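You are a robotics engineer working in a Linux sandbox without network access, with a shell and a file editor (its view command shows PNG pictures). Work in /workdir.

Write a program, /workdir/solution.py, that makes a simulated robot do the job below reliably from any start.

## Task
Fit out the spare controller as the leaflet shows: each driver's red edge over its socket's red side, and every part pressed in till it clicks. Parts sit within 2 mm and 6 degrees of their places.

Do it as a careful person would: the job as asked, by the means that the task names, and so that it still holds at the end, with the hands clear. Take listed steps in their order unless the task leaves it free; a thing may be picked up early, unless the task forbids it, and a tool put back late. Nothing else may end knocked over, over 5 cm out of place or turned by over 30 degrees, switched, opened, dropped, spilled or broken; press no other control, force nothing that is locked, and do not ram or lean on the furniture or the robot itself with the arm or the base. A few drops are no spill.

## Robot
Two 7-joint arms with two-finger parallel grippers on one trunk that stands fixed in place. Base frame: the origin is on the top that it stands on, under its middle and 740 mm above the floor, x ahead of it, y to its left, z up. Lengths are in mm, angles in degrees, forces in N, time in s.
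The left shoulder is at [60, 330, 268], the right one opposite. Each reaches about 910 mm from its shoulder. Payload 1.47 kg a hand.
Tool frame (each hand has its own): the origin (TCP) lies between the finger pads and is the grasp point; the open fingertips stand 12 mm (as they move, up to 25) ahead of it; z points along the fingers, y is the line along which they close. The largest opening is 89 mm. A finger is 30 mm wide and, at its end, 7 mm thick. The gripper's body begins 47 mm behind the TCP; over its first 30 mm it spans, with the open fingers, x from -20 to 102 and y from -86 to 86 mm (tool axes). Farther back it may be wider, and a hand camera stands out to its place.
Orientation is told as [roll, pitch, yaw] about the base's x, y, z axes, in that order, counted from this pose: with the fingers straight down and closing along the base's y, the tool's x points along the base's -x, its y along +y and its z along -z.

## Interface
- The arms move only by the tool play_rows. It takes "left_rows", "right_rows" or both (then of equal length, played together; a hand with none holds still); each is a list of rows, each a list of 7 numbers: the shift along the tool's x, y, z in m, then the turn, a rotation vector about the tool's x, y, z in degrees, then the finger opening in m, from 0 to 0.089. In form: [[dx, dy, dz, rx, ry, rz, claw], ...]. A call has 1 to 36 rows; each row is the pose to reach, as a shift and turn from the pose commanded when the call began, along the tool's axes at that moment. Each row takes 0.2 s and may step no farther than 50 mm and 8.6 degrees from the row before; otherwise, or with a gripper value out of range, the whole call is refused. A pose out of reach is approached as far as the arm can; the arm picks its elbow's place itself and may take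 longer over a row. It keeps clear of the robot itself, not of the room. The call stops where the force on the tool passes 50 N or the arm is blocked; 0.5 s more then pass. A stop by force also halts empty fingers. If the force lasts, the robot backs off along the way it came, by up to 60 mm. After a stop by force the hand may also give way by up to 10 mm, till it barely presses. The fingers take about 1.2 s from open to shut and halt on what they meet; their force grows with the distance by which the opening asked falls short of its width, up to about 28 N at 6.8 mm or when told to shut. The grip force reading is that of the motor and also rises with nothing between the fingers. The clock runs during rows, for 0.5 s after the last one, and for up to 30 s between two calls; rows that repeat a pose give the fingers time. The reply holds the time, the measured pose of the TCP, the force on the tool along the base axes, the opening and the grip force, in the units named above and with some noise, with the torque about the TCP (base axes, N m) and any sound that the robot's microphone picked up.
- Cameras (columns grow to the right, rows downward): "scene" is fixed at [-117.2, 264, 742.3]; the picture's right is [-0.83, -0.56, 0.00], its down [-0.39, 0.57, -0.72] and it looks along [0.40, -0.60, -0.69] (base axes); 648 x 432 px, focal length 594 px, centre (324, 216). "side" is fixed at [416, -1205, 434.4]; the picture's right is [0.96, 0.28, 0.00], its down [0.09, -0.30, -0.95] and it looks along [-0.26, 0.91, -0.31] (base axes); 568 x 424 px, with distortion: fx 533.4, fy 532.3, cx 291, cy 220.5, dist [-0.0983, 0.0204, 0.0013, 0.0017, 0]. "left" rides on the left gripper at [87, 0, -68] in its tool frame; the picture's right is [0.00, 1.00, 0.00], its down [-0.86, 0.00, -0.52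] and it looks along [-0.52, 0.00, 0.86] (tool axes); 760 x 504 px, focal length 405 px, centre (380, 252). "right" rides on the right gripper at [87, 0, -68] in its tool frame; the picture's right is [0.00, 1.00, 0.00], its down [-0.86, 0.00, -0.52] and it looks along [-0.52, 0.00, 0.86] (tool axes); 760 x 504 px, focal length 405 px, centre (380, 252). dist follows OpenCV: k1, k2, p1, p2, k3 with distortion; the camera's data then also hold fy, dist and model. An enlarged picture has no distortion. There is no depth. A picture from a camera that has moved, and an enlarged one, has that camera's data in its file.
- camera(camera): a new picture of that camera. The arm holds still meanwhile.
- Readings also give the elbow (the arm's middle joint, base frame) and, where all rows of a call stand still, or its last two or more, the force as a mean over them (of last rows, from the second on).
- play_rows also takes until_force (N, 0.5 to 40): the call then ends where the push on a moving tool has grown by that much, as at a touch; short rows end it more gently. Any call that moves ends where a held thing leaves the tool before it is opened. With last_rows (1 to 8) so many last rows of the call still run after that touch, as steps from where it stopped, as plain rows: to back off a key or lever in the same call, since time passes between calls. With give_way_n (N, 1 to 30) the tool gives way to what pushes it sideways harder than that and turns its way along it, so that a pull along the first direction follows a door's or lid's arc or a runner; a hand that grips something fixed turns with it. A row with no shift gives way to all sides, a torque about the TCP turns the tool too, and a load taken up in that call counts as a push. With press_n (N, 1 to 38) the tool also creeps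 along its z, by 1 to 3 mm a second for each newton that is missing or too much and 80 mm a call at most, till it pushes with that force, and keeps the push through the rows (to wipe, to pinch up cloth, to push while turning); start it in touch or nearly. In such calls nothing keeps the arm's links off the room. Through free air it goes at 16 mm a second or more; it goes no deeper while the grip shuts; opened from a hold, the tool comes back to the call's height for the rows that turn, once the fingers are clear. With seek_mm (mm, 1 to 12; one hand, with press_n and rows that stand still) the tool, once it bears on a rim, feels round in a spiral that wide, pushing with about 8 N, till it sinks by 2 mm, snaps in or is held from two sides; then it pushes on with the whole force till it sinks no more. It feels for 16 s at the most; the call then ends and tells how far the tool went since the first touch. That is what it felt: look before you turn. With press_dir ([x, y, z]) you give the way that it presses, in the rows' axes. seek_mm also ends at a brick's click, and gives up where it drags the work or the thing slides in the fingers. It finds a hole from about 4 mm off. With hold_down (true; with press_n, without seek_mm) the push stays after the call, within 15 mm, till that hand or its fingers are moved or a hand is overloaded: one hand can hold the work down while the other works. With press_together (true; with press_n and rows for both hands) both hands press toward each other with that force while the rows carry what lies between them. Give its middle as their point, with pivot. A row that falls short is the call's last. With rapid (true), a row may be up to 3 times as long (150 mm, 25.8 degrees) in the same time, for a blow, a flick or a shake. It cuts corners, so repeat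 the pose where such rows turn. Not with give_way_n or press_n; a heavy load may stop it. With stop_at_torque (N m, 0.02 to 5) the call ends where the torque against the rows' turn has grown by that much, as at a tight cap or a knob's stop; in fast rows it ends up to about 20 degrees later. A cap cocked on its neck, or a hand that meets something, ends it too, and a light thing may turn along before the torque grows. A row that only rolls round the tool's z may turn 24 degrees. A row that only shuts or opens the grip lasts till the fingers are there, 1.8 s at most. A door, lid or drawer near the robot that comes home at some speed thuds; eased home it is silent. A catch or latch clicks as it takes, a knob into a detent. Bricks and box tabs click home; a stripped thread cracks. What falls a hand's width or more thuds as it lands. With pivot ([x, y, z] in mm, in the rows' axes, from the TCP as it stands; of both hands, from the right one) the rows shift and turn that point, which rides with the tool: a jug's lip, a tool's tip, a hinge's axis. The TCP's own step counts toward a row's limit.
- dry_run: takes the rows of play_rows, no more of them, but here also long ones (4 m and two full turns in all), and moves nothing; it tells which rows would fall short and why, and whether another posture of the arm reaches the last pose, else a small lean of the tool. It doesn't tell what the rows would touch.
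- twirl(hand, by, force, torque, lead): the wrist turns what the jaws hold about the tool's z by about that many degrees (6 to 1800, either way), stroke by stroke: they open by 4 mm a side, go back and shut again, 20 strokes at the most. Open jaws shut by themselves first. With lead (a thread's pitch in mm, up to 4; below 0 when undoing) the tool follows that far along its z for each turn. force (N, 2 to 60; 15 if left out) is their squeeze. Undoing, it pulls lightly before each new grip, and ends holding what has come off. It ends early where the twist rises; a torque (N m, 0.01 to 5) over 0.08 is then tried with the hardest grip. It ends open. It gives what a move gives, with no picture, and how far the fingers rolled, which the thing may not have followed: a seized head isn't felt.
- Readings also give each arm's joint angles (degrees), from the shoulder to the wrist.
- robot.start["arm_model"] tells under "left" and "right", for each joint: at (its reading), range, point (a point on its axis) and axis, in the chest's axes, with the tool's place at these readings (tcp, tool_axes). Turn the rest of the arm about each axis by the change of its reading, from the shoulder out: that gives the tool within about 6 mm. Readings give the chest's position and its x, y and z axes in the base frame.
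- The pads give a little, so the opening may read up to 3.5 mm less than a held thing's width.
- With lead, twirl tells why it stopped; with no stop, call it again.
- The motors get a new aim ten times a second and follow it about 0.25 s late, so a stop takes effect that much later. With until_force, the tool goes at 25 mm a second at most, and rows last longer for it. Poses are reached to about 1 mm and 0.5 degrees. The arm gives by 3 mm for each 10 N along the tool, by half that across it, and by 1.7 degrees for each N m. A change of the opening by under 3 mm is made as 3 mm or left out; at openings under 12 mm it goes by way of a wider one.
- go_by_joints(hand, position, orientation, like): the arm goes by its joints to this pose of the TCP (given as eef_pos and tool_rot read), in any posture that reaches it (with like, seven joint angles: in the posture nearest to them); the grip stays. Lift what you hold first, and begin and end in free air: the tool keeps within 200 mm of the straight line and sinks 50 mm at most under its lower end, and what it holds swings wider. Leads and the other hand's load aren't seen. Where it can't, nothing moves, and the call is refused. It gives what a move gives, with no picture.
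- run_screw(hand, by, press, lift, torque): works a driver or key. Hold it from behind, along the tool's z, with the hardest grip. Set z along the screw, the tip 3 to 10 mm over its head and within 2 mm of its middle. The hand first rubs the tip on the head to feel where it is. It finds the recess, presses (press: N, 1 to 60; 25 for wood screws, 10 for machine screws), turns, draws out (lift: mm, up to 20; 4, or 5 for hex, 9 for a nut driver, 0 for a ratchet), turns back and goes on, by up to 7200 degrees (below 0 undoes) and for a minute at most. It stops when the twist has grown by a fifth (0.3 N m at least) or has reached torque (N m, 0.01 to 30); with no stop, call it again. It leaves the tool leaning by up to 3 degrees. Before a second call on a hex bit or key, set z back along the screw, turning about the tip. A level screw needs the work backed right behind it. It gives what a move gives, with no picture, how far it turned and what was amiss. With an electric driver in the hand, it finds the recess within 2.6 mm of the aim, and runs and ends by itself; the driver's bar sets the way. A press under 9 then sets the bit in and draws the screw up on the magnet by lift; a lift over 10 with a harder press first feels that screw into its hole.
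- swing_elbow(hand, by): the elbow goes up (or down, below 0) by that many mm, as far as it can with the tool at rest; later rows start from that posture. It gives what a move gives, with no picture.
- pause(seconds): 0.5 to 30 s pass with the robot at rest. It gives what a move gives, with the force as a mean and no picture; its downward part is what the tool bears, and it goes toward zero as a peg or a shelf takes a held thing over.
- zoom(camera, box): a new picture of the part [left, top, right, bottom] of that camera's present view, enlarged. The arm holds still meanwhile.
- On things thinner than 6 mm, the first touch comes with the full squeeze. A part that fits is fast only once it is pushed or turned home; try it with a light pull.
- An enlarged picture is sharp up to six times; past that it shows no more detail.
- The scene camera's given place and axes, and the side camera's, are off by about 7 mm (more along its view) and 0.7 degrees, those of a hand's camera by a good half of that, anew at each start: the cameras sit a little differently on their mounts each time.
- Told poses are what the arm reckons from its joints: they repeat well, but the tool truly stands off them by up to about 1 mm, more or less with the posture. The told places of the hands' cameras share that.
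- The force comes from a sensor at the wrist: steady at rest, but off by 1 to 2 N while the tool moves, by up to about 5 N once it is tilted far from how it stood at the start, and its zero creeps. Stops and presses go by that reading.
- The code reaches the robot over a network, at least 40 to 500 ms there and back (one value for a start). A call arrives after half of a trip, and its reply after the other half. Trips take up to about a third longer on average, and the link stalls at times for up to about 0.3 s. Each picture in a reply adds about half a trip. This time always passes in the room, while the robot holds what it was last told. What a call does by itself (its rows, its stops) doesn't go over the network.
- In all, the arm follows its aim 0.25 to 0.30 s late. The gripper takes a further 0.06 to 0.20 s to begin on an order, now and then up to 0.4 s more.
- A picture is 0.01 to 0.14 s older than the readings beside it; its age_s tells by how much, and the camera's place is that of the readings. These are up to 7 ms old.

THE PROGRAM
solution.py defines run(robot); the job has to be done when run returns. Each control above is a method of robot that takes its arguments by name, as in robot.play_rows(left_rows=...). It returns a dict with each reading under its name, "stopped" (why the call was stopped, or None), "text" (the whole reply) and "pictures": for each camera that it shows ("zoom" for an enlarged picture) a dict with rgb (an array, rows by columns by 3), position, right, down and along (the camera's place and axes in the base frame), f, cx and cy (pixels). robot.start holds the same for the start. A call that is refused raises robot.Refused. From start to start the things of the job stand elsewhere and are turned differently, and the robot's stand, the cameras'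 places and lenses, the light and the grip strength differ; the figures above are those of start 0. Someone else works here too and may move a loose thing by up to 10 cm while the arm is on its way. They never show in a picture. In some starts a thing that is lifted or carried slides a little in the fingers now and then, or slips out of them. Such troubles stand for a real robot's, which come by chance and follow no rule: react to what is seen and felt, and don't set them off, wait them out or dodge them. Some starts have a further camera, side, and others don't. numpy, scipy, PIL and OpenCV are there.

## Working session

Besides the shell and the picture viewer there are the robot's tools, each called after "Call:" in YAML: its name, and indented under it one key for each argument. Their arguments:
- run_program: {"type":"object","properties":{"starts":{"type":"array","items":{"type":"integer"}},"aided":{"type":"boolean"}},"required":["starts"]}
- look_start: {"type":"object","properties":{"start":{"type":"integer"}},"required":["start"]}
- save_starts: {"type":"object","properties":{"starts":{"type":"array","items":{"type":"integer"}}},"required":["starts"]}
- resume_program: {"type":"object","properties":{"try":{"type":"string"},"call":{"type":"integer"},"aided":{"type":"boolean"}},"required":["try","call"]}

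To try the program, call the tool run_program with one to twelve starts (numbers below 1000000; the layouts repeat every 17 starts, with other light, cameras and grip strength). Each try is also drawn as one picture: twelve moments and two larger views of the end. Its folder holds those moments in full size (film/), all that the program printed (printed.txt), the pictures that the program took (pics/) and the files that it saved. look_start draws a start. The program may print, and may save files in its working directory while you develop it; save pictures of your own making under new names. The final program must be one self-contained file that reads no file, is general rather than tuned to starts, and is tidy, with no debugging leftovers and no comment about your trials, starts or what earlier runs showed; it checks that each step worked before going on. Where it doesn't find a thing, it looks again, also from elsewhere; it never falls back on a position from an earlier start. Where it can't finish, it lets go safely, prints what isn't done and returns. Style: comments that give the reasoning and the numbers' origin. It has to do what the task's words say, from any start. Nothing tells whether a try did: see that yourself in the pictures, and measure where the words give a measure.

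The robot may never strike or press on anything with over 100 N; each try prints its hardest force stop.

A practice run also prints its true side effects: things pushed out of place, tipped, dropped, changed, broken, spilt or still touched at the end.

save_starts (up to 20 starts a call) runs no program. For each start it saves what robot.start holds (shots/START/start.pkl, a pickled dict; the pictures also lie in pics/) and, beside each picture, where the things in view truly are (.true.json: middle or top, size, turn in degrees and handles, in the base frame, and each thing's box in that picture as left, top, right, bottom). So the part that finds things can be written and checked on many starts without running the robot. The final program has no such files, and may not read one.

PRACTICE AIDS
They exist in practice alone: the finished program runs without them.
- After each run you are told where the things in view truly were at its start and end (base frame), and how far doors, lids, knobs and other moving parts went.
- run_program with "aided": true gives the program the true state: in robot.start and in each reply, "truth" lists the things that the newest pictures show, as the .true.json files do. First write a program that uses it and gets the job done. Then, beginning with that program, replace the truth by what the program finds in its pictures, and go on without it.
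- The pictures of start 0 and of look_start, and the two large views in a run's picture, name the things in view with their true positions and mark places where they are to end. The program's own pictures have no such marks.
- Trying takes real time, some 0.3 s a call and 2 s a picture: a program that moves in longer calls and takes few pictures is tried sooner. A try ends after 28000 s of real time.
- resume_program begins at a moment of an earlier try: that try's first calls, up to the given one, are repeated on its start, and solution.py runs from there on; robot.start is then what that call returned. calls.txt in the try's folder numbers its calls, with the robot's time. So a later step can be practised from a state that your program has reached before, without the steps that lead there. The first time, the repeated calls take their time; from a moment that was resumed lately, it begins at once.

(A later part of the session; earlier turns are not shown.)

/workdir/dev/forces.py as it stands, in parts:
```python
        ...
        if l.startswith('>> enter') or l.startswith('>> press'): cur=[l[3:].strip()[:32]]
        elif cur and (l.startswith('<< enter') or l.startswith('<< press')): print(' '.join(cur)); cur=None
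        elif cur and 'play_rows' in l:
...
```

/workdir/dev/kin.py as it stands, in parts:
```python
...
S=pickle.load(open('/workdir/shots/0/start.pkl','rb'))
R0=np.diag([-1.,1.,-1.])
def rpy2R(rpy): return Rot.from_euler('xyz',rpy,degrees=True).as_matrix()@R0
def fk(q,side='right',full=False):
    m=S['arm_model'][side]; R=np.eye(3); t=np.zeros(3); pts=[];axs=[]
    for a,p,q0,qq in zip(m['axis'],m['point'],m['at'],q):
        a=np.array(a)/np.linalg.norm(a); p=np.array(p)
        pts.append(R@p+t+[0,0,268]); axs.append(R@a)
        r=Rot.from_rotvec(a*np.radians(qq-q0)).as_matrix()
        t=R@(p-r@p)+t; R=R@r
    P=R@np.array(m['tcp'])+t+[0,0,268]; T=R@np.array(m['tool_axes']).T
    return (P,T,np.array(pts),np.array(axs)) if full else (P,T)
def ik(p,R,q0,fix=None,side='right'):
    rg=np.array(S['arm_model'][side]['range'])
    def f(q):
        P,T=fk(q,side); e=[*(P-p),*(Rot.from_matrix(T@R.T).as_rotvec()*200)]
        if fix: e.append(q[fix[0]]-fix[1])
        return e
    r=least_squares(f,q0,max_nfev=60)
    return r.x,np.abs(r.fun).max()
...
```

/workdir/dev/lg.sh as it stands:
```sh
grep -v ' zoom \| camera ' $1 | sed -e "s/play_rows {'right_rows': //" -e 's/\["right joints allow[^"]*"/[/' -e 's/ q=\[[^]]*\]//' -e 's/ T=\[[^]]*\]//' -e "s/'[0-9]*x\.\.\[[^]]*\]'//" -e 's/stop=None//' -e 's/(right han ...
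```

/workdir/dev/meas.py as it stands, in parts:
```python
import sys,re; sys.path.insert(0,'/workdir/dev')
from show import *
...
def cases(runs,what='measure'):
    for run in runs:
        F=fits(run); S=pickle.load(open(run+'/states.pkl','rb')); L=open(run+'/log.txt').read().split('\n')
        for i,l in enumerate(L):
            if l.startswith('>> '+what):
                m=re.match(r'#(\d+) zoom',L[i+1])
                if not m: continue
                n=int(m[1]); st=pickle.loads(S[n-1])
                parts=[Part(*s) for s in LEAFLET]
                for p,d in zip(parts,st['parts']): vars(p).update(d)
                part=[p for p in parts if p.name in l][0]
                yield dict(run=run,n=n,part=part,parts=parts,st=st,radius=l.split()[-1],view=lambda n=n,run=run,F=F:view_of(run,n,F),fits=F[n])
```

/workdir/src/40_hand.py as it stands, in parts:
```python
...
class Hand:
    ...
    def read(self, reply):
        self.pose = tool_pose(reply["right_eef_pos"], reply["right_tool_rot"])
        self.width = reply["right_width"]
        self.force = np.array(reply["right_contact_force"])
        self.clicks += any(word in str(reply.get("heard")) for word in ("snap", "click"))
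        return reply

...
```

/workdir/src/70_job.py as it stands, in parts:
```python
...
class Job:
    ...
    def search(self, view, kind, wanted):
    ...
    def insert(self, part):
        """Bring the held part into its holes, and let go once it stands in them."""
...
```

```bash
cd /workdir && cat > /tmp/t5.py <<'E'
import sys,re,glob; sys.path.insert(0,'/workdir/dev')
from kin import *
print(S['arm_model']['right']['range'])
for run in ['runs/021_start1','runs/021_start11','runs/021_start15','runs/021_start14','runs/020_start5']:
    L=open(run+'/log.txt').read().split('\n'); last=None;out=[]
    for l in L:
        m=re.search(r'p=\[([^\]]*)\] r=\[([^\]]*)\].* q=\[([^\]]*)\]',l)
        if m: last=m
        if l.startswith(('<< pick','<< enter')):
            p=np.array(eval(last[1])).round().astype(int); r=np.array(eval(last[2])).round().astype(int)
            out.append(f'{p[:2]} {r[1]} {r[2]%360}: {last[3].replace(",","")}')
    print(run); print('\n'.join('  '+a+'   ->   '+b for a,b in list(zip(out[::2],out[1::2]))[4:]))
E
python3 /tmp/t5.py
```

```text
[[-175.0, 175.0], [-116.0, 118.0], [-175.0, 175.0], [-3.0, 181.0], [-175.0, 175.0], [-95.0, 178.0], [-175.0, 175.0]]
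runs/021_start1
  [ 284 -235] 0 184: 129 -29 -90 150 132 -41 -106   ->   [ 277 -463] 0 180: 76 -50 -87 151 113 -57 -138
  [ 376 -568] 0 197: 90 -65 -98 118 109 -72 -174   ->   [ 222 -343] 0 180: 84 -40 -66 168 125 -46 -112
  [ 288 -595] 0 197: 70 -85 -87 131 96 -89 -175   ->   [ 222 -381] 0 180: 80 -56 -74 169 112 -60 -113
  [ 332 -582] 0 197: 79 -74 -92 125 102 -79 -173   ->   [ 222 -419] 0 180: 71 -60 -77 167 110 -64 -124
  [ 414 -557] 0 198: 96 -72 -95 111 105 -79 -172   ->   [ 216 -459] 0 180: 62 -61 -78 163 110 -66 -137
  [ 377 -378] 0 210: 107 -61 -90 136 111 -70 -151   ->   [ 277 -405] 0 180: 83 -53 -78 155 117 -62 -126
runs/021_start11
  [ 287 -249] 0 167: 125 -28 -91 150 134 -40 -94   ->   [ 277 -463] 0 180: 77 -53 -87 151 113 -59 -138
  [ 344 -568] 0 197: 83 -65 -96 124 108 -72 -174   ->   [ 221 -343] 0 180: 84 -40 -67 168 124 -45 -111
  [ 260 -594] -10 197: 74 -69 -95 131 104 -83 -175   ->   [ 226 -381] -10 180: 90 -54 -85 159 120 -63 -120
  [ 300 -582] 0 197: 73 -72 -91 131 103 -77 -174   ->   [ 222 -419] 0 180: 71 -59 -77 167 110 -63 -124
  [ 382 -556] 0 198: 90 -72 -94 119 105 -78 -171   ->   [ 215 -459] 0 180: 61 -61 -77 163 111 -66 -137
  [ 353 -400] 0 176: 100 -54 -90 139 116 -64 -123   ->   [ 278 -404] 0 180: 84 -54 -79 155 117 -62 -125
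runs/021_start15
  [ 183 -214] 0 173: 102 -13 -50 160 161 -30 -104   ->   [ 276 -463] 0 180: 76 -48 -88 150 116 -56 -140
  [ 203 -612] 0 172: 53 -59 -93 138 110 -66 -166   ->   [ 221 -343] 0 180: 78 -30 -64 166 134 -38 -122
  [ 112 -599] 0 171: 32 -64 -87 148 106 -70 -174   ->   [ 222 -381] 0 180: 73 -39 -69 167 124 -46 -124
  [ 157 -606] 0 171: 42 -63 -89 144 108 -69 -168   ->   [ 221 -419] 0 180: 67 -44 -74 165 119 -50 -132
  [ 242 -617] 0 172: 62 -59 -94 131 112 -68 -165   ->   [ 215 -459] 0 180: 58 -48 -76 161 119 -55 -144
  [ 347 -493] 0 163: 89 -47 -97 132 121 -58 -133   ->   [ 277 -405] 0 180: 80 -40 -78 154 126 -51 -134
runs/021_start14
  [ 192 -152] 0 188: 153 -30 -83 154 131 -41 -76   ->   [ 277 -363] 0 180: 94 -56 -82 159 111 -62 -109
  [ 282 -517] 0 155: 73 -63 -89 144 107 -69 -122   ->   [ 222 -243] 0 180: 120 -35 -72 163 127 -43 -84
  [ 200 -478] 0 155: 56 -66 -80 163 107 -70 -116   ->   [ 222 -281] 0 180: 108 -40 -70 167 123 -46 -90
  [ 243 -498] 0 155: 65 -61 -85 153 108 -67 -119   ->   [ 222 -319] 0 180: 96 -45 -69 169 120 -50 -98
  [ 320 -533] 0 155: 80 -61 -93 134 110 -69 -126   ->   [ 215 -359] 0 180: 81 -51 -66 170 120 -56 -110
  [ 351 -298] 0 178: 119 -45 -92 140 122 -56 -110   ->   [ 277 -305] 0 180: 104 -41 -77 156 125 -52 -107
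runs/020_start5
  [ 185 -240] 0 169: 107 -24 -55 166 143 -34 -82   ->   [ 277 -463] 0 180: 76 -60 -86 152 108 -65 -134
  [ 234 -579] 0 184: 59 -68 -89 142 104 -74 -165   ->   [ 221 -343] 0 180: 85 -42 -67 169 122 -48 -108
  [ 142 -586] 0 185: 39 -83 -84 150 98 -86 -175   ->   [ 222 -381] 0 180: 78 -52 -72 168 116 -56 -116
  [ 188 -582] 0 185: 49 -72 -87 147 103 -77 -171   ->   [ 222 -419] 0 180: 70 -55 -76 166 112 -59 -126
  [ 274 -576] 0 184: 67 -67 -90 136 107 -73 -163   ->   [ 214 -459] 0 180: 60 -58 -76 163 112 -64 -138
  [ 341 -405] 0 180: 97 -51 -89 142 117 -61 -128   ->   [ 277 -405] 0 180: 82 -50 -78 155 119 -59 -127
```

```bash
cd /workdir && cat > /tmp/t6.py <<'E'
import sys,itertools; sys.path.insert(0,'/workdir/dev')
from kin import *
np.set_printoptions(precision=0,suppress=True,linewidth=170)
Fp=np.array([66,-37,-35,126,159,-86,-142.]); Fm=Fp*[-1,1,-1,1,-1,1,-1]
Sc,e=ik(np.array([260,-330,330]),rpy2R([0,0,180]),np.array([0,-40,0,140,0,80,0.]),(2,0)); print(Sc,e)
S0=np.array([-70,-74,29,138,29,110,130.]); S1=np.array([-70,-74,29,139,30,111,-50.]); ST=np.array([-87.0, -15.3, -1.6, 116.4, -0.3, 78.8, 91.5])
def dev(a,b):
    P=np.array([fk(a+(b-a)*s)[0] for s in np.linspace(0,1,15)]); d=P[-1]-P[0]; n=np.linalg.norm(d)
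    t=np.clip((P-P[0])@d/max(n,1)**2,0,1); return np.linalg.norm(P-P[0]-t[:,None]*d,axis=1).max(), P[:,2].min(), P[:,0].max(),P[:,1].max()
for n,a,b in (('S0>F+',S0,Fp),('S1>F+',S1,Fp),('F+>F-',Fp,Fm),('Sc>F+',Sc,Fp),('S0>F-',S0,Fm)): print(n,np.array(dev(a,b)))
R=[]
for j2,j4,j6 in itertools.product((-70,-55,-40,-25),(110,125,140,155,170),(-20,0,20,40)):
    q=np.array([0,j2,0,j4,0,j6,0.]); D=np.array([dev(q,b) for b in (Fp,Sc,S1,S0)])
    R.append((D[:,0].max(),q,fk(q)[0],D[:,0],D[:,1].min(),D[:,2].max(),D[:,3].max()))
for r in sorted(R,key=lambda r:r[0])[:12]: print(*[np.round(x) for x in r])
E
python3 /tmp/t6.py; grep -h "go_by\|joints" runs/007_start8/log.txt | cut -c1-260 | head
```

```text
[ -0. -56.   0. 142.   0.  94.  -0.] 4.547473508864641e-13
S0>F+ [ 391.  330.  447. -271.]
S1>F+ [ 391.  326.  448. -269.]
F+>F- [541. 330. 332. -86.]
Sc>F+ [ 356.  328.  513. -204.]
S0>F- [ 385.  328.  526. -324.]
118.0 [  0. -25.   0. 110.   0.  40.   0.] [ 564. -330.  583.] [118.  19.  58.  58.] 326.0 569.0 -293.0
127.0 [  0. -40.   0. 125.   0.  40.   0.] [ 492. -330.  554.] [127.  26.  47.  47.] 326.0 516.0 -298.0
133.0 [  0. -25.   0. 125.   0.  20.   0.] [ 586. -330.  515.] [133.  23.  76.  76.] 326.0 587.0 -317.0
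135.0 [  0. -25.   0. 110.   0.  20.   0.] [ 576. -330.  672.] [135.  43.  61.  61.] 326.0 576.0 -320.0
135.0 [  0. -40.   0. 140.   0.  20.   0.] [ 514. -330.  485.] [135.  31.  69.  69.] 326.0 523.0 -319.0
148.0 [  0. -40.   0. 125.   0.  20.   0.] [ 504. -330.  643.] [148.  51.  56.  55.] 326.0 504.0 -324.0
149.0 [  0. -25.   0. 125.   0.   0.   0.] [ 591. -330.  605.] [149.  48.  84.  83.] 326.0 591.0 -328.0
150.0 [  0. -55.   0. 140.   0.  40.   0.] [ 430. -330.  507.] [150.  29.  44.  43.] 326.0 489.0 -300.0
153.0 [  0. -55.   0. 155.   0.  20.   0.] [ 453. -330.  438.] [153.  34.  69.  68.] 325.0 480.0 -319.0
156.0 [  0. -40.   0. 140.   0.   0.   0.] [ 519. -330.  575.] [156.  57.  82.  80.] 326.0 519.0 -328.0
156.0 [  0. -40.   0. 110.   0.  40.   0.] [ 465. -330.  703.] [156.  46.  30.  29.] 326.0 502.0 -309.0
158.0 [  0. -55.   0. 140.   0.  20.   0.] [ 443. -330.  596.] [158.  53.  57.  55.] 326.0 470.0 -325.0
```

```bash
cd /workdir && sh dev/lg.sh runs/021_start12/log.txt 150 | sed -n '/^#225/,/^#23[3]/p' | grep -v dry | tail -n +6; sh dev/lg.sh runs/021_start12/log.txt 150 | grep -A8 "^#24[3] \|^#25[89] " | grep -v dry | head -24; echo; sh dev/lg.sh runs/021_start13/log.txt 150 | sed -n '/^#268/,/^#30[3]/p' | grep -v "dry\|^<< .*None $"; grep "n=1 " runs/021_start16/log.txt | cut -c1-140
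```

```text
#243 } t=318.4 p=[215.9, -620.9, 73.7] r=[-0.1, 0.3, -172.8] F=[0.2, -0.3, 0.3] w=32.7 g=0.0  []
   locate pic244 n=2 g=3 r=9 -> [ 216.56 -622.77   12.64][-0.01  0.04  8.59] s=0.76 d=[ 0.53 -1.8  -0.06] cpu=0.1
#245 } t=319.9 p=[216.2, -621.7, 59.2] r=[-0.1, 0.3, -172.3] F=[0.1, -0.1, 0.3] w=32.7 g=0.0  ['right hand out of reach, approached as far as the arm 
#246 , 'until_force': 5} t=321.2 p=[216.4, -621.9, 51.5] r=[0.2, -0.2, -172.3] F=[0.3, -0.1, 0.2] w=32.7 g=0.2  ['right hand out of reach, approached 
#247 } t=322.8 p=[216.4, -621.9, 51.5] r=[0.2, -0.2, -172.3] F=[0.2, -0.3, 0.2] w=0.0 g=23.3  []
<< TROUBLE pick the fingers did not close on it
<< TROUBLE fit the fingers did not close on it
#248 } t=324.4 p=[216.4, -621.9, 51.5] r=[0.2, -0.2, -172.3] F=[0.1, -0.1, 0.1] w=32.7 g=0.0  []
>> fit yellow fuse in the 20 A holder
--
#259 } t=336.7 p=[219.5, -620.8, 75.2] r=[0.1, -9.7, -172.2] F=[-0.1, 0.0, 0.2] w=32.7 g=0.1  []
   locate pic260 n=2 g=3 r=9 -> [ 216.47 -622.72   12.69][-0.   -0.06  9.02] s=0.63 d=[ 0.86 -1.38 -0.01] cpu=0.1
#261 } t=338.1 p=[221.0, -621.6, 56.4] r=[-0.1, -9.8, -170.9] F=[0.3, -0.2, 0.2] w=32.7 g=0.0  []
#262 , 'until_force': 5} t=339.5 p=[220.6, -622.0, 42.4] r=[-0.1, -9.9, -170.9] F=[0.2, 0.0, 0.4] w=32.7 g=0.1  []
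#263 } t=341.1 p=[220.5, -622.2, 42.6] r=[-0.1, -9.8, -170.9] F=[0.0, -0.1, 0.4] w=19.1 g=28.1  []
#264 } t=342.8 p=[220.9, -622.2, 54.7] r=[-0.1, -9.8, -170.9] F=[0.5, 0.1, 0.0] w=19.1 g=27.7  []
<< pick None held [ 1.09 -0.   30.16][-179.32    0.     15.69]
>> insert yellow fuse in the 20 A holder

#268 } t=375.4 p=[235.2, -574.3, 55.5] r=[-0.1, -0.1, 162.3] F=[0.0, -0.1, -0.1] w=33.2 g=0.1  []
#269 , 'until_force': 5} t=376.8 p=[235.4, -574.5, 41.6] r=[-0.1, -0.1, 162.3] F=[0.1, -0.2, -0.1] w=33.2 g=0.0  []
#270 } t=378.3 p=[235.4, -574.7, 41.8] r=[0.0, -0.1, 162.3] F=[0.2, -0.1, -0.2] w=19.2 g=27.9  []
#271 } t=380.2 p=[235.0, -574.6, 53.3] r=[0.0, -0.1, 162.3] F=[0.1, -0.2, -0.2] w=19.2 g=27.6  []
<< pick None held [ 0.04 -0.   29.15][180.  -0.   0.]
>> insert yellow fuse in the 20 A holder
#273 } t=383.8 p=[220.1, -418.6, 68.4] r=[-0.1, -0.3, 179.5] F=[-0.1, -0.2, -0.1] w=12.8 g=1.0  []
<< TROUBLE insert it slipped out of the fingers
<< TROUBLE fit it slipped out of the fingers
#274 } t=385.4 p=[220.0, -418.7, 68.5] r=[-0.1, -0.3, 179.5] F=[-0.1, -0.1, -0.2] w=32.8 g=0.0  []
#276 } t=387.4 p=[220.3, -418.8, 130.0] r=[-0.1, -0.2, 179.5] F=[0.2, -0.3, -0.3] w=32.8 g=0.0  []
>> fit relay in its socket
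>> make_way
>> pick relay in its socket
#278 } t=389.5 p=[220.3, -418.8, 129.9] r=[-0.1, -0.3, 179.5] F=[0.1, -0.3, -0.3] w=36.0 g=0.1  []
#280 } t=392.3 p=[315.1, -602.7, 81.7] r=[0.0, 0.0, 161.0] F=[0.1, 0.0, -0.2] w=36.0 g=0.0  []
   locate pic281 n=1 g=3 r=9 -> [ 321.99 -603.97   12.92][ -0.01  -0.11 -19.13] s=0.83 d=[0.18 0.04 0.22] cpu=0.1
#282 } t=393.9 p=[315.7, -602.4, 67.3] r=[0.1, 0.0, 160.5] F=[0.0, -0.4, 0.0] w=36.0 g=0.1  []
#283 , 'until_force': 5} t=395.5 p=[316.5, -602.3, 48.5] r=[0.1, 0.0, 160.5] F=[-0.1, -0.5, 0.0] w=36.0 g=0.2  []
#284 } t=397.2 p=[316.3, -602.3, 48.5] r=[0.1, 0.0, 160.5] F=[-0.2, -0.5, 0.1] w=22.0 g=27.3  []
#285 } t=399.1 p=[315.7, -601.9, 61.0] r=[0.1, 0.1, 160.5] F=[0.0, -0.3, -0.5] w=22.0 g=27.8  []
<< pick None held [ 5.92 -0.   35.58][180.  -0.   0.]
>> insert relay in its socket
#287 } t=402.8 p=[214.1, -458.0, 75.4] r=[0.1, -0.2, 179.6] F=[0.1, -0.4, -0.2] w=22.0 g=28.0  []
>> hover relay in its socket
>> measure relay in its socket 4
   locate pic288 n=112 g=1 r=4 -> [ 276.22 -405.     19.62][ 0.03  0.15 -0.17] s=0.88 d=[ 0.32  0.04 -0.2 ] cpu=0.1
<< measure View off [ 0.41  0.73 19.17][-0.13 -0.02 -0.24]
>> feel relay in its socket
#289 } t=404.6 p=[213.7, -456.3, 68.5] r=[0.1, -0.2, 179.6] F=[-0.4, -0.5, -0.3] w=22.0 g=27.4  []
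#290 , 'until_force': 3} t=406.7 p=[214.5, -455.9, 63.7] r=[0.1, -0.2, 179.6] F=[0.0, 0.0, 0.4] w=22.0 g=27.9 stop=stopped in row 7 FORCE
#291 } t=408.0 p=[214.6, -456.0, 63.7] r=[0.1, -0.2, 179.6] F=[-0.8, 0.0, 2.9] w=22.0 g=28.0  []
>> measure relay in its socket 1
   locate pic292 n=112 g=1 r=4 -> [ 276.09 -405.19   19.72][ 0.05  0.15 -0.2 ] s=0.87 d=[-0.13 -0.19  0.1 ] cpu=0.1
<< measure View off [1.11 2.87 7.42][-0.16 -0.06 -0.21]
<< feel None off [1.02 2.87 7.3 ][-0.16 -0.06 -0.21]
>> enter relay in its socket 0
#293 } t=409.6 p=[214.7, -456.0, 66.7] r=[0.1, -0.1, 179.6] F=[-0.2, -0.2, -0.4] w=22.0 g=28.0  []
#294 } t=410.7 p=[213.9, -458.6, 66.7] r=[0.1, -0.1, 179.6] F=[-0.2, -0.5, -0.4] w=22.0 g=28.2  []
#295 , 'until_force': 5} t=412.8 p=[214.0, -458.9, 63.3] r=[0.1, -0.1, 179.6] F=[0.6, -0.4, 0.0] w=22.0 g=28.1 stop=stopped in row 7 FORCE
#296 } t=414.1 p=[214.0, -458.9, 63.3] r=[0.1, -0.2, 179.6] F=[-0.5, -0.1, 2.9] w=22.0 g=28.6  []
#297 } t=415.4 p=[214.0, -458.9, 63.1] r=[0.1, -0.1, 179.6] F=[-0.8, 0.2, 5.2] w=22.0 g=27.7  []
#298 } t=416.7 p=[213.9, -459.2, 62.6] r=[0.1, -0.1, 179.6] F=[-1.0, 0.5, 7.7] w=22.0 g=28.0  []
#299 } t=418.0 p=[214.0, -459.2, 62.3] r=[0.1, -0.2, 179.6] F=[-1.9, 0.9, 11.7] w=22.0 g=27.4  []
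#300 } t=419.2 p=[213.9, -459.1, 62.2] r=[0.2, 0.0, 179.6] F=[-1.8, -0.6, 14.8] w=22.0 g=28.3  []
#301 } t=421.7 p=[213.8, -459.2, 62.1] r=[0.1, 0.0, 179.6] F=[-2.8, -0.1, 18.6] w=22.0 g=27.5  []
#302 } t=424.2 p=[213.7, -459.1, 61.6] r=[0.1, 0.1, 179.7] F=[-1.8, 1.5, 21.3] w=22.0 g=28.2  []
>> standing relay in its socket
   locate pic303 n=112 g=1 r=4 -> [ 275.96 -405.38   19.6 ][ 0.05  0.17 -0.21] s=0.85 d=[-0.13 -0.19 -0.12] cpu=0.1
<< standing 5.05 
<< enter False off [ 0.45 -0.03  5.33][-0.16 -0.38 -0.11]
#304 } t=426.6 p=[212.9, -459.7, 73.3] r=[0.1, -0.2, 179.6] F=[-0.2, -0.6, -0.4] w=22.0 g=28.1  []
>> hover relay in its socket
>> measure relay in its socket 4
   locate pic305 n=112 g=1 r=4 -> [ 275.77 -405.32   19.67][ 0.04  0.22 -0.15] s=0.89 d=[-0.19  0.05  0.08] cpu=0.1
<< measure View off [-0.29 -0.64 17.04][-0.15 -0.15 -0.26]
>> feel relay in its socket
#306 } t=428.5 p=[212.6, -457.1, 68.5] r=[0.1, -0.2, 179.6] F=[-0.2, -0.4, -0.3] w=22.0 g=28.4  []
#307 , 'until_force': 3} t=430.7 p=[213.0, -457.1, 63.7] r=[0.1, -0.2, 179.6] F=[-0.1, -0.4, 0.2] w=22.0 g=28.6 stop=stopped in row 7 FORCE
#308 } t=432.0 p=[213.1, -457.2, 63.7] r=[0.1, -0.2, 179.6] F=[-0.8, -0.2, 3.0] w=22.0 g=27.8  []
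>> measure relay in its socket 1
   locate pic309 n=112 g=1 r=4 -> [ 275.92 -405.45   19.7 ][ 0.07  0.22 -0.15] s=0.85 d=[ 0.15 -0.12  0.03] cpu=0.1
<< measure View off [-0.28  1.97  7.39][-0.17 -0.12 -0.26]
<< feel None off [-0.35  1.97  7.3 ][-0.17 -0.12 -0.26]
>> enter relay in its socket 0
#310 } t=433.6 p=[213.2, -457.0, 66.8] r=[0.1, -0.1, 179.6] F=[-0.3, -0.7, -0.4] w=22.0 g=28.3  []
#311 } t=434.6 p=[214.1, -459.1, 66.6] r=[0.1, -0.1, 179.6] F=[-0.1, -0.6, -0.4] w=22.0 g=28.3  []
#312 , 'until_force': 5} t=436.6 p=[213.8, -459.0, 63.5] r=[0.1, -0.1, 179.6] F=[0.1, -0.6, 0.3] w=22.0 g=28.2 stop=stopped in row 6 FORCE
#313 } t=437.9 p=[213.8, -459.0, 63.5] r=[0.1, -0.2, 179.6] F=[-0.5, -0.2, 3.2] w=22.0 g=27.9  []
#314 } t=439.2 p=[213.9, -459.0, 63.2] r=[0.1, -0.1, 179.6] F=[-1.0, 0.2, 5.2] w=22.0 g=27.5  []
#315 } t=440.4 p=[213.9, -458.9, 62.4] r=[0.1, -0.1, 179.6] F=[-1.2, 0.2, 7.6] w=22.0 g=27.9  []
#316 } t=441.6 p=[213.9, -458.8, 62.0] r=[0.2, 0.0, 179.5] F=[-1.2, -1.3, 11.0] w=22.0 g=28.0  []
#317 } t=442.9 p=[213.7, -459.2, 61.7] r=[0.1, 0.1, 179.6] F=[-0.6, 0.7, 14.7] w=22.0 g=28.3  []
#318 } t=445.4 p=[213.8, -459.2, 61.7] r=[0.1, 0.0, 179.6] F=[-2.5, -0.5, 18.5] w=22.0 g=27.4  []
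#319 } t=447.8 p=[213.6, -459.3, 61.5] r=[0.0, 0.2, 179.7] F=[-1.7, 1.5, 21.2] w=22.0 g=27.9  []
>> standing relay in its socket
   locate pic320 n=112 g=1 r=4 -> [ 276.   -405.52   19.56][ 0.06  0.23 -0.23] s=0.85 d=[ 0.08 -0.07 -0.15] cpu=0.1
<< standing 5.07 
<< enter False off [ 0.4  -0.06  5.28][-0.06 -0.53 -0.09]
#321 } t=450.1 p=[213.7, -459.5, 73.2] r=[0.1, -0.2, 179.6] F=[-0.1, -0.2, -0.1] w=22.0 g=28.6  []
>> hover relay in its socket
>> measure relay in its socket 4
   locate pic322 n=112 g=1 r=4 -> [ 275.96 -405.18   19.67][ 0.05  0.27 -0.16] s=0.88 d=[-0.04  0.33  0.12] cpu=0.1
<< measure View off [ 0.26 -0.58 16.89][-0.16 -0.19 -0.26]
>> feel relay in its socket
#323 } t=451.9 p=[213.2, -457.0, 68.2] r=[0.1, -0.2, 179.6] F=[-0.5, -0.7, 0.2] w=22.0 g=28.1  []
#324 , 'until_force': 3} t=454.2 p=[213.8, -456.6, 63.8] r=[0.1, -0.2, 179.6] F=[-0.6, -0.3, 0.4] w=22.0 g=28.0 stop=stopped in row 7 FORCE
#325 } t=455.4 p=[213.8, -456.6, 63.8] r=[0.1, -0.2, 179.6] F=[-1.1, -0.2, 3.0] w=22.0 g=28.2  []
>> measure relay in its socket 1
   locate pic326 n=112 g=1 r=4 -> [ 276.   -405.37   19.79][ 0.07  0.27 -0.19] s=0.86 d=[ 0.04 -0.19  0.12] cpu=0.1
<< measure View off [0.46 2.46 7.53][-0.18 -0.15 -0.23]
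<< feel None off [0.29 2.47 7.3 ][-0.18 -0.15 -0.23]
>> enter relay in its socket 0.70
#327 } t=457.1 p=[213.0, -455.8, 66.7] r=[0.1, -0.2, 179.6] F=[-0.2, -0.6, -0.2] w=22.0 g=28.1  []
#328 } t=458.2 p=[214.6, -459.3, 66.5] r=[0.1, -0.1, 179.6] F=[-0.7, -0.4, 0.0] w=22.0 g=27.6  []
#329 , 'until_force': 5} t=460.5 p=[214.7, -458.8, 63.3] r=[0.1, -0.1, 179.6] F=[0.0, -0.5, 0.2] w=22.0 g=28.2 stop=stopped in row 7 FORCE
#330 } t=461.8 p=[214.6, -459.0, 63.3] r=[-0.1, 0.0, 179.7] F=[0.5, 1.5, 3.3] w=22.0 g=27.2  []
#331 } t=463.0 p=[214.7, -458.8, 63.1] r=[0.1, -0.1, 179.6] F=[-1.2, 0.3, 5.9] w=22.0 g=28.0  []
#332 } t=464.3 p=[214.7, -458.8, 62.8] r=[0.1, -0.1, 179.6] F=[-1.9, 0.1, 8.7] w=22.0 g=27.8  []
#333 } t=465.6 p=[214.6, -459.1, 62.8] r=[0.1, -0.2, 179.6] F=[-2.5, 0.3, 12.3] w=22.0 g=27.6  []
#334 } t=466.8 p=[214.4, -458.9, 62.5] r=[0.2, -0.1, 179.6] F=[-2.2, -1.0, 14.7] w=22.0 g=27.5  []
#335 } t=469.3 p=[214.2, -459.2, 61.8] r=[0.0, -0.1, 179.7] F=[-3.8, 1.0, 19.0] w=22.0 g=27.8  []
#336 } t=471.8 p=[214.0, -459.1, 61.6] r=[0.1, 0.0, 179.7] F=[-3.4, -0.3, 21.7] w=22.0 g=28.2  []
>> standing relay in its socket
   locate pic337 n=112 g=1 r=4 -> [ 276.15 -405.33   19.62][ 0.08  0.24 -0.17] s=0.85 d=[ 0.15  0.04 -0.18] cpu=0.1
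<< standing 5.00 
<< enter False off [ 0.47 -0.05  5.33][-0.18 -0.32 -0.15]
#338 } t=474.1 p=[213.5, -459.3, 73.1] r=[0.1, -0.2, 179.6] F=[-0.2, -0.6, -0.5] w=22.0 g=28.3  []
>> hover relay in its socket
>> measure relay in its socket 4
   locate pic339 n=112 g=1 r=4 -> [ 275.83 -405.09   19.65][ 0.07  0.26 -0.16] s=0.88 d=[-0.31  0.24  0.03] cpu=0.1
<< measure View off [ 0.21 -0.47 16.91][-0.17 -0.12 -0.25]
>> feel relay in its socket
#340 } t=475.9 p=[213.0, -456.8, 68.1] r=[0.1, -0.2, 179.6] F=[-0.2, -0.6, -0.3] w=22.0 g=27.9  []
#341 , 'until_force': 3} t=478.0 p=[212.8, -456.6, 63.5] r=[0.1, -0.2, 179.6] F=[-0.4, -0.5, 0.3] w=22.0 g=27.8 stop=stopped in row 7 FORCE
#342 } t=479.2 p=[212.9, -456.6, 63.5] r=[0.1, -0.2, 179.6] F=[-0.9, -0.2, 3.2] w=22.0 g=27.8  []
>> measure relay in its socket 1
   locate pic343 n=112 g=1 r=4 -> [ 275.91 -405.19   19.53][ 0.09  0.26 -0.17] s=0.86 d=[ 0.07 -0.09 -0.12] cpu=0.1
<< measure View off [-0.39  2.3   7.52][-0.19 -0.09 -0.25]
<< feel None off [-0.56  2.31  7.3 ][-0.19 -0.09 -0.25]
>> enter relay in its socket -0.70
#344 } t=480.9 p=[213.1, -456.6, 66.7] r=[0.1, -0.2, 179.6] F=[-0.3, -0.6, -0.4] w=22.0 g=27.9  []
#345 } t=482.0 p=[212.7, -458.5, 66.6] r=[0.1, -0.2, 179.6] F=[-0.3, -0.6, 0.0] w=22.0 g=27.8  []
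#346 , 'until_force': 5} t=484.2 p=[213.3, -459.1, 63.3] r=[0.1, -0.1, 179.6] F=[-0.1, -0.7, 0.3] w=22.0 g=27.9 stop=stopped in row 7 FORCE
#347 } t=485.5 p=[213.3, -459.1, 63.3] r=[0.1, -0.2, 179.6] F=[-0.8, -0.2, 3.4] w=22.0 g=27.5  []
#348 } t=486.8 p=[213.4, -459.1, 63.0] r=[0.1, -0.1, 179.6] F=[-1.0, -0.2, 5.9] w=22.0 g=27.7  []
#349 } t=488.0 p=[213.3, -458.8, 62.4] r=[0.3, 0.0, 179.5] F=[-0.4, -1.6, 7.8] w=22.0 g=28.0  []
#350 } t=489.3 p=[213.3, -459.0, 62.1] r=[0.0, 0.0, 179.7] F=[-1.0, 2.1, 12.1] w=22.0 g=28.6  []
#351 } t=490.5 p=[213.3, -458.8, 61.8] r=[0.2, 0.0, 179.5] F=[-1.8, -0.8, 15.2] w=22.0 g=28.1  []
#352 } t=493.0 p=[213.3, -458.9, 61.6] r=[0.1, 0.1, 179.6] F=[-1.5, 0.9, 18.6] w=22.0 g=27.9  []
#353 } t=495.4 p=[213.2, -458.7, 60.7] r=[0.1, 0.2, 179.6] F=[-1.2, 1.0, 19.0] w=22.0 g=27.7  []
#354 } t=497.9 p=[213.3, -458.7, 60.4] r=[0.1, 0.1, 179.6] F=[-1.6, 1.4, 22.2] w=22.0 g=27.9  []
>> standing relay in its socket
   locate pic355 n=112 g=1 r=4 -> [ 275.85 -404.99   19.79][ 0.08  0.23 -0.21] s=0.85 d=[-0.06  0.2   0.25] cpu=0.1
<< standing 4.05 
<< enter True off [ 0.15 -0.05  4.  ][-0.18 -0.37 -0.2 ]
>> let_go relay
#356 } t=499.6 p=[213.4, -458.6, 60.4] r=[0.2, 0.0, 179.6] F=[0.5, -2.5, 3.5] w=22.0 g=27.9  []
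#357 } t=501.3 p=[212.7, -458.2, 59.2] r=[0.2, 0.0, 179.5] F=[0.0, -0.6, 0.1] w=30.0 g=0.2  []
#358 } t=502.9 p=[212.5, -458.9, 92.5] r=[0.2, 0.1, 179.5] F=[0.2, -0.5, 0.1] w=30.0 g=0.0  []
>> press relay in its socket
#359 } t=504.6 p=[212.6, -458.9, 92.3] r=[0.2, 0.0, 179.5] F=[0.0, -0.6, 0.0] w=0.0 g=22.7  []
#360 } t=505.6 p=[219.8, -459.1, 80.3] r=[-0.2, -0.4, 179.5] F=[-0.3, -0.7, 0.1] w=0.0 g=23.1  []
#361 , 'until_force': 4} t=507.7 p=[219.8, -459.5, 74.5] r=[-0.2, -0.3, 179.5] F=[0.0, -0.4, 0.9] w=0.0 g=22.7 stop=stopped in row 6 FORCE
#362 } t=509.0 p=[220.0, -459.5, 74.4] r=[-0.1, -0.3, 179.5] F=[-0.2, -0.1, 3.5] w=0.0 g=22.5  []
#363 } t=510.2 p=[220.0, -459.4, 74.4] r=[0.0, -0.3, 179.5] F=[-0.2, -1.2, 8.8] w=0.0 g=22.0  []
#364 } t=511.5 p=[220.0, -459.4, 74.4] r=[0.0, -0.3, 179.5] F=[-0.8, -0.8, 12.0] w=0.0 g=22.2  []
#365 } t=512.7 p=[220.1, -459.4, 74.4] r=[0.0, -0.4, 179.5] F=[-1.5, -0.1, 17.9] w=0.0 g=22.0  []
#366 } t=514.0 p=[220.2, -459.5, 74.3] r=[0.0, -0.4, 179.6] F=[-2.0, -0.1, 20.7] w=0.0 g=22.2  []
#367 } t=515.2 p=[220.2, -459.8, 73.9] r=[0.0, -0.5, 179.6] F=[-3.0, 0.0, 25.7] w=0.0 g=21.8  []
#368 } t=516.5 p=[220.2, -459.6, 73.5] r=[0.1, -0.4, 179.6] F=[-2.5, -0.3, 28.2] w=0.0 g=22.3  []
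#369 } t=517.8 p=[219.8, -459.1, 70.5] r=[0.2, -0.3, 179.6] F=[-2.2, -2.2, 22.6] w=0.0 g=21.7  [, 'heard: snap']
#370 } t=519.0 p=[219.8, -459.2, 70.4] r=[0.2, -0.3, 179.6] F=[-3.0, -2.5, 26.4] w=0.0 g=22.4  []
#371 } t=520.7 p=[219.9, -458.5, 82.6] r=[-0.1, -0.3, 179.6] F=[-0.4, -0.7, 0.2] w=0.0 g=22.5  []
#372 } t=521.7 p=[213.0, -458.3, 89.9] r=[-0.2, -0.3, 179.5] F=[-0.2, -0.7, -0.3] w=0.0 g=22.6  []
>> standing relay in its socket
   locate pic373 n=112 g=1 r=4 -> [ 275.93 -405.09   20.  ][ 0.07  0.19 -0.24] s=0.92 d=[ 0.08 -0.1   0.21] cpu=0.1
<< standing -0.46 
>> fit fan bridge in its posts
>> make_way
>> pick fan bridge in its posts
#374 } t=524.3 p=[213.2, -458.5, 89.7] r=[-0.2, -0.3, 179.5] F=[-0.1, -0.8, -0.3] w=54.0 g=0.2  []
#376 } t=526.8 p=[376.6, -396.3, 90.1] r=[0.3, -0.1, -167.6] F=[-0.4, 0.0, 0.2] w=54.0 g=0.1  []
   locate pic377 n=6 g=3 r=9 -> [ 375.98 -396.38    7.48][ 0.01  0.09 12.53] s=0.72 d=[-0.54 -0.28  0.48] cpu=0.1
#378 } t=528.5 p=[375.9, -396.8, 71.9] r=[0.3, -0.1, -167.7] F=[-0.2, -0.1, -0.4] w=54.0 g=0.1  []
#379 , 'until_force': 5} t=530.0 p=[376.2, -396.7, 58.1] r=[0.3, -0.1, -167.7] F=[-0.2, -0.6, 0.5] w=54.0 g=0.1  []
#380 } t=531.6 p=[376.1, -396.7, 58.1] r=[0.3, 0.0, -167.7] F=[-0.4, -0.7, 1.6] w=40.0 g=27.7  []
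#381 } t=533.5 p=[376.0, -396.8, 70.3] r=[0.3, 0.0, -167.7] F=[0.0, -0.4, -0.7] w=40.0 g=28.5  []
<< pick None held [-0.05 -0.   50.62][180.  -0.   0.]
>> insert fan bridge in its posts
#383 } t=536.9 p=[276.1, -404.9, 90.5] r=[-0.1, -0.4, 179.5] F=[-0.1, -0.5, -0.3] w=40.0 g=28.0  []
>> hover fan bridge in its posts
>> measure fan bridge in its posts 4
   locate pic384 n=112 g=1 r=4 -> [ 276.11 -405.26   19.75][ 0.05  0.13 -0.18] s=0.66 d=[ 0.18 -0.18 -0.25] cpu=0.4
<< measure View off [ 0.06  0.52 18.99][ 0.18  0.34 -0.29]
>> feel fan bridge in its posts
#385 } t=539.0 p=[276.1, -401.6, 83.5] r=[-0.1, -0.4, 179.5] F=[0.0, -0.7, -0.5] w=40.0 g=28.3  []
#386 , 'until_force': 3} t=541.2 p=[276.0, -401.8, 79.1] r=[0.1, -0.4, 179.5] F=[0.0, 0.0, 1.5] w=40.0 g=27.9 stop=stopped in row 7 FORCE
#387 } t=542.5 p=[276.1, -401.8, 79.1] r=[0.1, -0.4, 179.5] F=[-0.2, 0.0, 1.1] w=40.0 g=28.3  []
#388 } t=543.7 p=[276.5, -401.8, 78.9] r=[0.2, -0.3, 179.6] F=[-0.3, 0.7, 4.7] w=40.0 g=27.3  []
>> measure fan bridge in its posts 1
   locate pic389 n=112 g=1 r=4 -> [ 275.85 -405.2    19.86][ 0.04  0.09 -0.11] s=0.63 d=[-0.27  0.06  0.11] cpu=0.4
<< measure View off [0.83 3.3  7.32][-0.08  0.26 -0.26]
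<< feel None off [0.6 3.3 7. ][-0.08  0.26 -0.26]
>> enter fan bridge in its posts 0
#390 } t=545.7 p=[276.2, -401.7, 81.8] r=[-0.1, -0.4, 179.5] F=[-0.3, -0.4, -0.1] w=40.0 g=27.9  []
#391 } t=546.8 p=[276.3, -405.1, 81.3] r=[-0.1, -0.4, 179.5] F=[-0.5, -0.2, -0.4] w=40.0 g=27.5  []
#392 , 'until_force': 5} t=549.2 p=[275.8, -405.3, 73.9] r=[-0.1, -0.4, 179.6] F=[-0.7, -0.1, -0.1] w=40.0 g=28.0  []
#393 } t=550.5 p=[275.8, -405.0, 72.8] r=[-0.1, -0.3, 179.7] F=[-1.1, 0.1, 1.6] w=40.0 g=28.4  []
#394 } t=551.8 p=[275.8, -405.0, 72.5] r=[0.1, -0.2, 179.8] F=[-2.3, 0.1, 6.4] w=40.0 g=27.9  []
#395 } t=553.0 p=[275.9, -405.1, 72.5] r=[0.1, -0.2, 179.8] F=[-3.0, -0.4, 9.9] w=40.0 g=27.7  []
#396 } t=554.3 p=[275.9, -405.0, 72.5] r=[0.1, -0.2, 179.8] F=[-3.3, -0.4, 12.7] w=40.0 g=28.7  []
#397 } t=555.5 p=[275.9, -405.2, 72.4] r=[0.1, -0.2, 179.8] F=[-2.7, 1.5, 15.3] w=40.0 g=28.2  []
#398 } t=556.7 p=[275.9, -405.2, 72.4] r=[0.1, -0.2, 179.8] F=[-3.3, -1.8, 18.4] w=40.0 g=27.6  []
#399 } t=558.0 p=[275.8, -405.1, 72.3] r=[0.1, -0.2, 179.8] F=[-2.7, -0.2, 21.1] w=40.0 g=28.2  []
>> standing fan bridge in its posts
   locate pic400 n=112 g=1 r=4 -> [ 275.97 -405.16   19.89][ 0.01  0.04 -0.12] s=0.63 d=[0.13 0.05 0.03] cpu=0.5
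<< standing 0.81 
<< enter True off [-0.12  0.04  0.37][ 0.05  0.21 -0.04]
>> let_go fan bridge
#401 } t=560.3 p=[275.7, -405.1, 72.5] r=[0.1, -0.2, 179.7] F=[-2.2, -0.3, 7.5] w=40.0 g=28.0  []
#402 } t=562.6 p=[275.7, -405.1, 72.5] r=[0.1, -0.2, 179.7] F=[-0.1, -0.5, 0.3] w=48.0 g=0.0  []
#403 } t=564.2 p=[275.3, -405.2, 103.3] r=[0.1, -0.1, 179.6] F=[0.0, -0.4, 0.2] w=48.0 g=0.0  []
>> press fan bridge in its posts
#404 } t=566.0 p=[275.4, -405.3, 103.5] r=[0.1, -0.2, 179.6] F=[0.2, -0.4, 0.1] w=0.0 g=21.7  []
#405 } t=567.1 p=[275.7, -405.4, 91.7] r=[0.1, -0.2, 179.7] F=[0.2, -0.3, 0.2] w=0.0 g=21.7  []
#406 , 'until_force': 4} t=569.6 p=[275.8, -405.1, 83.6] r=[0.1, -0.1, 179.6] F=[-0.3, -0.4, 0.7] w=0.0 g=22.0 stop=stopped in row 8 FORCE
#407 } t=570.9 p=[275.9, -405.1, 83.6] r=[0.1, -0.1, 179.7] F=[-0.7, -0.4, 3.3] w=0.0 g=22.1  []
#408 } t=572.1 p=[276.0, -405.1, 83.5] r=[0.1, -0.1, 179.7] F=[-2.1, -0.2, 9.2] w=0.0 g=22.3  []
#409 } t=573.4 p=[276.0, -405.1, 83.4] r=[0.1, -0.2, 179.7] F=[-2.9, -0.1, 12.3] w=0.0 g=22.5  []
#410 } t=574.6 p=[276.0, -405.1, 83.3] r=[0.2, -0.2, 179.7] F=[-4.3, 0.4, 18.3] w=0.0 g=22.0  []
#411 } t=575.9 p=[276.0, -405.1, 83.3] r=[0.2, -0.1, 179.7] F=[-2.2, 0.2, 20.3] w=0.0 g=22.2  []
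#412 } t=577.1 p=[276.0, -405.1, 83.2] r=[0.2, -0.1, 179.7] F=[-3.6, 0.6, 26.3] w=0.0 g=22.4  []
#413 } t=578.4 p=[275.8, -404.8, 82.3] r=[0.2, -0.1, 179.7] F=[-4.2, 1.1, 27.0] w=0.0 g=21.5  [, 'heard: snap']
#414 } t=579.7 p=[275.8, -404.8, 82.3] r=[0.2, -0.1, 179.7] F=[-4.9, 1.2, 32.5] w=0.0 g=21.9  []
#415 } t=581.4 p=[276.3, -405.6, 93.2] r=[0.1, -0.1, 179.7] F=[0.0, -0.4, -0.3] w=0.0 g=21.6  []
#416 } t=582.4 p=[275.9, -404.6, 104.9] r=[0.0, -0.1, 179.6] F=[-0.1, -0.5, -0.1] w=0.0 g=21.4  []
>> standing fan bridge in its posts
   locate pic417 n=112 g=1 r=4 -> [ 276.11 -404.99   19.92][ 0.06  0.02 -0.18] s=0.59 d=[0.13 0.17 0.03] cpu=0.5
<< standing -0.17 
#418 } t=586.0 p=[260.8, -329.3, 330.6] r=[0.1, -0.1, 179.7] F=[-0.1, -0.3, -0.4] w=0.0 g=21.3  []
   locate pic17 n=1 g=18 r=10 -> [ 243.64 -737.67   12.7 ][ 0.    0.   55.79] s=0.60 d=[-0.3  -7.39 -0.  ] cpu=0.2
   locate pic302 n=1 g=3 r=9 -> [ 248.49 -728.36   12.7 ][ 0.   -0.01 53.36] s=0.33 d=[4.85 9.31 0.  ] cpu=0.1
   locate pic309 n=1 g=18 r=10 -> [ 240.39 -742.93   12.7 ][-0.04 -0.02 55.79] s=0.61 d=[ -4.87 -11.93   0.  ] cpu=0.2
   locate pic313 n=1 g=3 r=9 -> [ 245.   -733.22   12.7 ][-0.01 -0.01 50.29] s=0.30 d=[ 4.61  9.72 -0.  ] cpu=0.1
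   locate pic320 n=1 g=18 r=10 -> [ 243.9  -736.43   12.7 ][-0.03 -0.02 55.72] s=0.60 d=[-0.55 -6.83  0.  ] cpu=0.2
   locate pic324 n=1 g=3 r=9 -> [ 246.66 -725.55   12.7 ][-0.01  0.   52.41] s=0.31 d=[ 2.76 10.88  0.  ] cpu=0.1
```

```bash
cd /workdir && cat > /tmp/t7.py <<'E'
import sys,re,glob
import numpy as np
for run in sorted(glob.glob('runs/02[01]_*')):
    L=open(run+'/log.txt').read().split('\n'); on=False
    for l in L:
        m=re.search(r' p=\[([^\]]*)\] r=.* F=\[([^\]]*)\]',l)
        if m: p=np.array(eval(m[1])); F=np.array(eval(m[2]))
        if l.startswith('>> enter '+sys.argv[1]): on=True; p0=p; out=[]; continue
        if on and m and p0[2]-p[2]>0.1: out.append(f'{p0[2]-p[2]:.1f}:{F[2]:.0f}'+('*' if 'snap' in l else ''))
        if on and l.startswith('<< enter'): on=False; print(run[5:],' '.join(out),re.search(r'off (\[[^\]]*\])',l)[1])
E
python3 /tmp/t7.py relay; python3 /tmp/t7.py red
```

```text
020_start2 0.9:0 0.9:3 1.2:6 1.6:8 1.8:12 1.9:15 2.9:16 3.3:18 3.6:21 [0.41 0.02 3.58]
020_start4 1.0:-0 1.0:3 1.2:6 1.5:8 1.5:12 1.6:15 2.9:16 3.4:18 3.8:21 [0.42 0.02 3.56]
020_start5 0.9:-0 1.0:3 1.2:6 1.5:8 1.5:12 1.7:15 2.0:18 3.3:18 3.7:21 [0.48 0.   3.75]
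020_start6 1.2:0 1.2:4 1.4:6 1.6:9 1.6:13 1.9:15 2.8:16 3.2:19 3.7:22 [0.38 0.   3.37]
020_start7 1.5:-0 1.5:3 1.7:6 2.0:8 2.5:11 2.8:13 3.0:15 3.4:19 3.8:20 [ 0.42 -0.03  3.44]
021_start1 1.5:1 1.5:3 1.7:6 2.0:8 2.3:12 2.3:15 3.7:15 3.9:18 5.5:15 6.9:17* 7.9:18 [ 0.65 -0.06 -0.58]
021_start11 0.9:0 0.9:3 1.2:5 1.8:8 2.1:11 2.2:15 2.8:15 3.1:17 3.6:20 3.9:23 [0.4  0.11 3.45]
021_start12 0.9:0 0.9:3 1.2:6 1.6:8 1.9:11 2.1:15 2.1:18 3.3:18 3.6:21 [0.4  0.13 4.07]
021_start13 0.4:0 0.4:3 0.6:5 1.1:8 1.4:12 1.5:15 1.6:19 2.1:21 [ 0.45 -0.03  5.33]
021_start13 0.2:0 0.2:3 0.5:5 1.3:8 1.7:11 2.0:15 2.0:18 2.2:21 [ 0.4  -0.06  5.28]
021_start13 0.5:0 0.5:3 0.7:6 1.0:9 1.0:12 1.3:15 2.0:19 2.2:22 [ 0.47 -0.05  5.33]
021_start13 0.2:0 0.2:3 0.5:6 1.1:8 1.4:12 1.7:15 1.9:19 2.8:19 3.1:22 [ 0.15 -0.05  4.  ]
021_start14 1.1:-0 1.1:3 1.4:6 1.8:9 2.1:12 2.1:16 3.1:16 3.5:19 4.0:22 [0.33 0.04 3.35]
021_start15 1.3:-0 1.3:4 1.3:7 1.3:10 1.3:13 1.6:15 1.7:19 3.3:19 3.7:22 [0.4  0.08 3.61]
021_start17 1.4:-0 1.4:4 1.5:6 1.9:9 2.6:11 2.8:12 3.3:16 3.8:18 5.3:18 6.7:18* 7.3:20 [0.35 0.66 0.02]
020_start2 0.7:0 0.7:4 0.8:6 1.2:9 1.6:12 2.3:14 2.8:16 3.5:18 6.1:13* 6.3:16 [-0.03 -0.25  0.2 ]
020_start4 0.8:0 0.8:4 1.0:6 1.6:10 2.4:11 2.8:13 3.5:15 5.3:14* 6.3:14 [0.27 0.15 0.2 ]
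020_start5 1.1:1 1.2:3 1.3:6 1.5:9 2.2:11 3.0:14 3.2:16 3.6:18 5.7:16* 6.6:17 [ 0.26  0.46 -0.1 ]
020_start6 1.0:1 1.0:4 1.3:6 1.6:9 2.3:12 2.7:13 3.4:18 5.9:12* 6.5:15 [ 0.22  0.18 -0.  ]
020_start7 0.7:0 0.7:3 0.8:6 1.1:9 1.9:12 1.9:16 3.4:16 3.9:16 3.8:19 6.8:15* 6.9:19 [ 0.62  0.29 -0.4 ]
021_start1 0.6:1 0.6:4 0.9:6 1.3:9 1.7:12 2.5:14 2.8:16 3.3:19 3.8:22 [0.03 0.03 2.71]
021_start11 1.1:0 1.1:3 1.4:6 1.6:9 2.2:11 2.5:12 3.3:14 3.8:18 6.6:14* 6.6:16 [ 0.06  0.13 -0.1 ]
021_start12 1.6:-0 1.6:4 2.0:6 2.8:8 3.2:9 4.8:9 6.4:8* 6.6:13 [-0.11  0.38 -0.1 ]
021_start13 0.8:0 0.8:3 0.9:6 1.3:9 1.6:12 3.3:12 4.8:12 4.9:12 6.2:12* 6.2:17 [0.49 0.13 0.3 ]
021_start14 0.5:0 0.5:3 0.8:6 1.2:9 1.5:12 2.1:14 2.5:16 3.1:20 3.6:20 4.7:22 [0.3  0.31 1.9 ]
021_start15 1.6:-2 1.6:0 1.6:7 1.8:10 2.7:12 3.0:13 3.5:15 5.2:15 5.8:15* 6.8:18 [-0.06  0.14 -0.3 ]
021_start16 1.1:0 1.1:4 1.3:7 1.5:9 1.6:13 1.9:15 3.5:17 5.7:13* 6.4:14 [0.06 0.22 0.1 ]
021_start17 1.3:0 1.3:4 1.4:6 1.7:10 2.9:10 3.5:12 5.5:10* 6.2:11 [0.55 0.34 0.3 ]
```

```bash
cd /workdir
python3 - <<'E'
import sys; sys.path.insert(0,'/workdir/dev')
from kin import *
P,T,pts,ax=fk(np.array([0,-40,0,125,0,40,0.]),full=True); print(P,Rot.from_matrix(T@R0).as_euler('xyz',degrees=True)); print(((pts-P)@T).round())
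E
grep -h "out of reach" runs/021_start12/log.txt | head -2 | sed 's/.*stop=/stop=/' | cut -c1-400
```

```text
[ 491.98681476 -329.99992318  553.93854664] [ 4.34355892e-03  5.50005313e+01 -1.79997953e+02]
[[-482.   -0. -190.]
 [-482.   -0. -190.]
 [-406.    0. -473.]
 [-355.    0. -459.]
 [ -76.    0. -247.]
 [ -76.    0. -247.]
 [   0.    0. -150.]]
stop=None ['right hand out of reach, approached as far as the arm can: row 1 (row 1: joint 6, 7 at its end (1 is at the shoulder); short by 10.0 mm and 1.0 degrees)', "right joints allow a turn about the tool's z of: [360.0, 0.0]"]
stop=None ['right hand out of reach, approached as far as the arm can: row 4 (row 4: joint 6, 7 at its end (1 is at the shoulder); short by 7.0 mm and 1.0 degrees)', "right joints allow a turn about the tool's z of: [360.0, 0.0]"]
```

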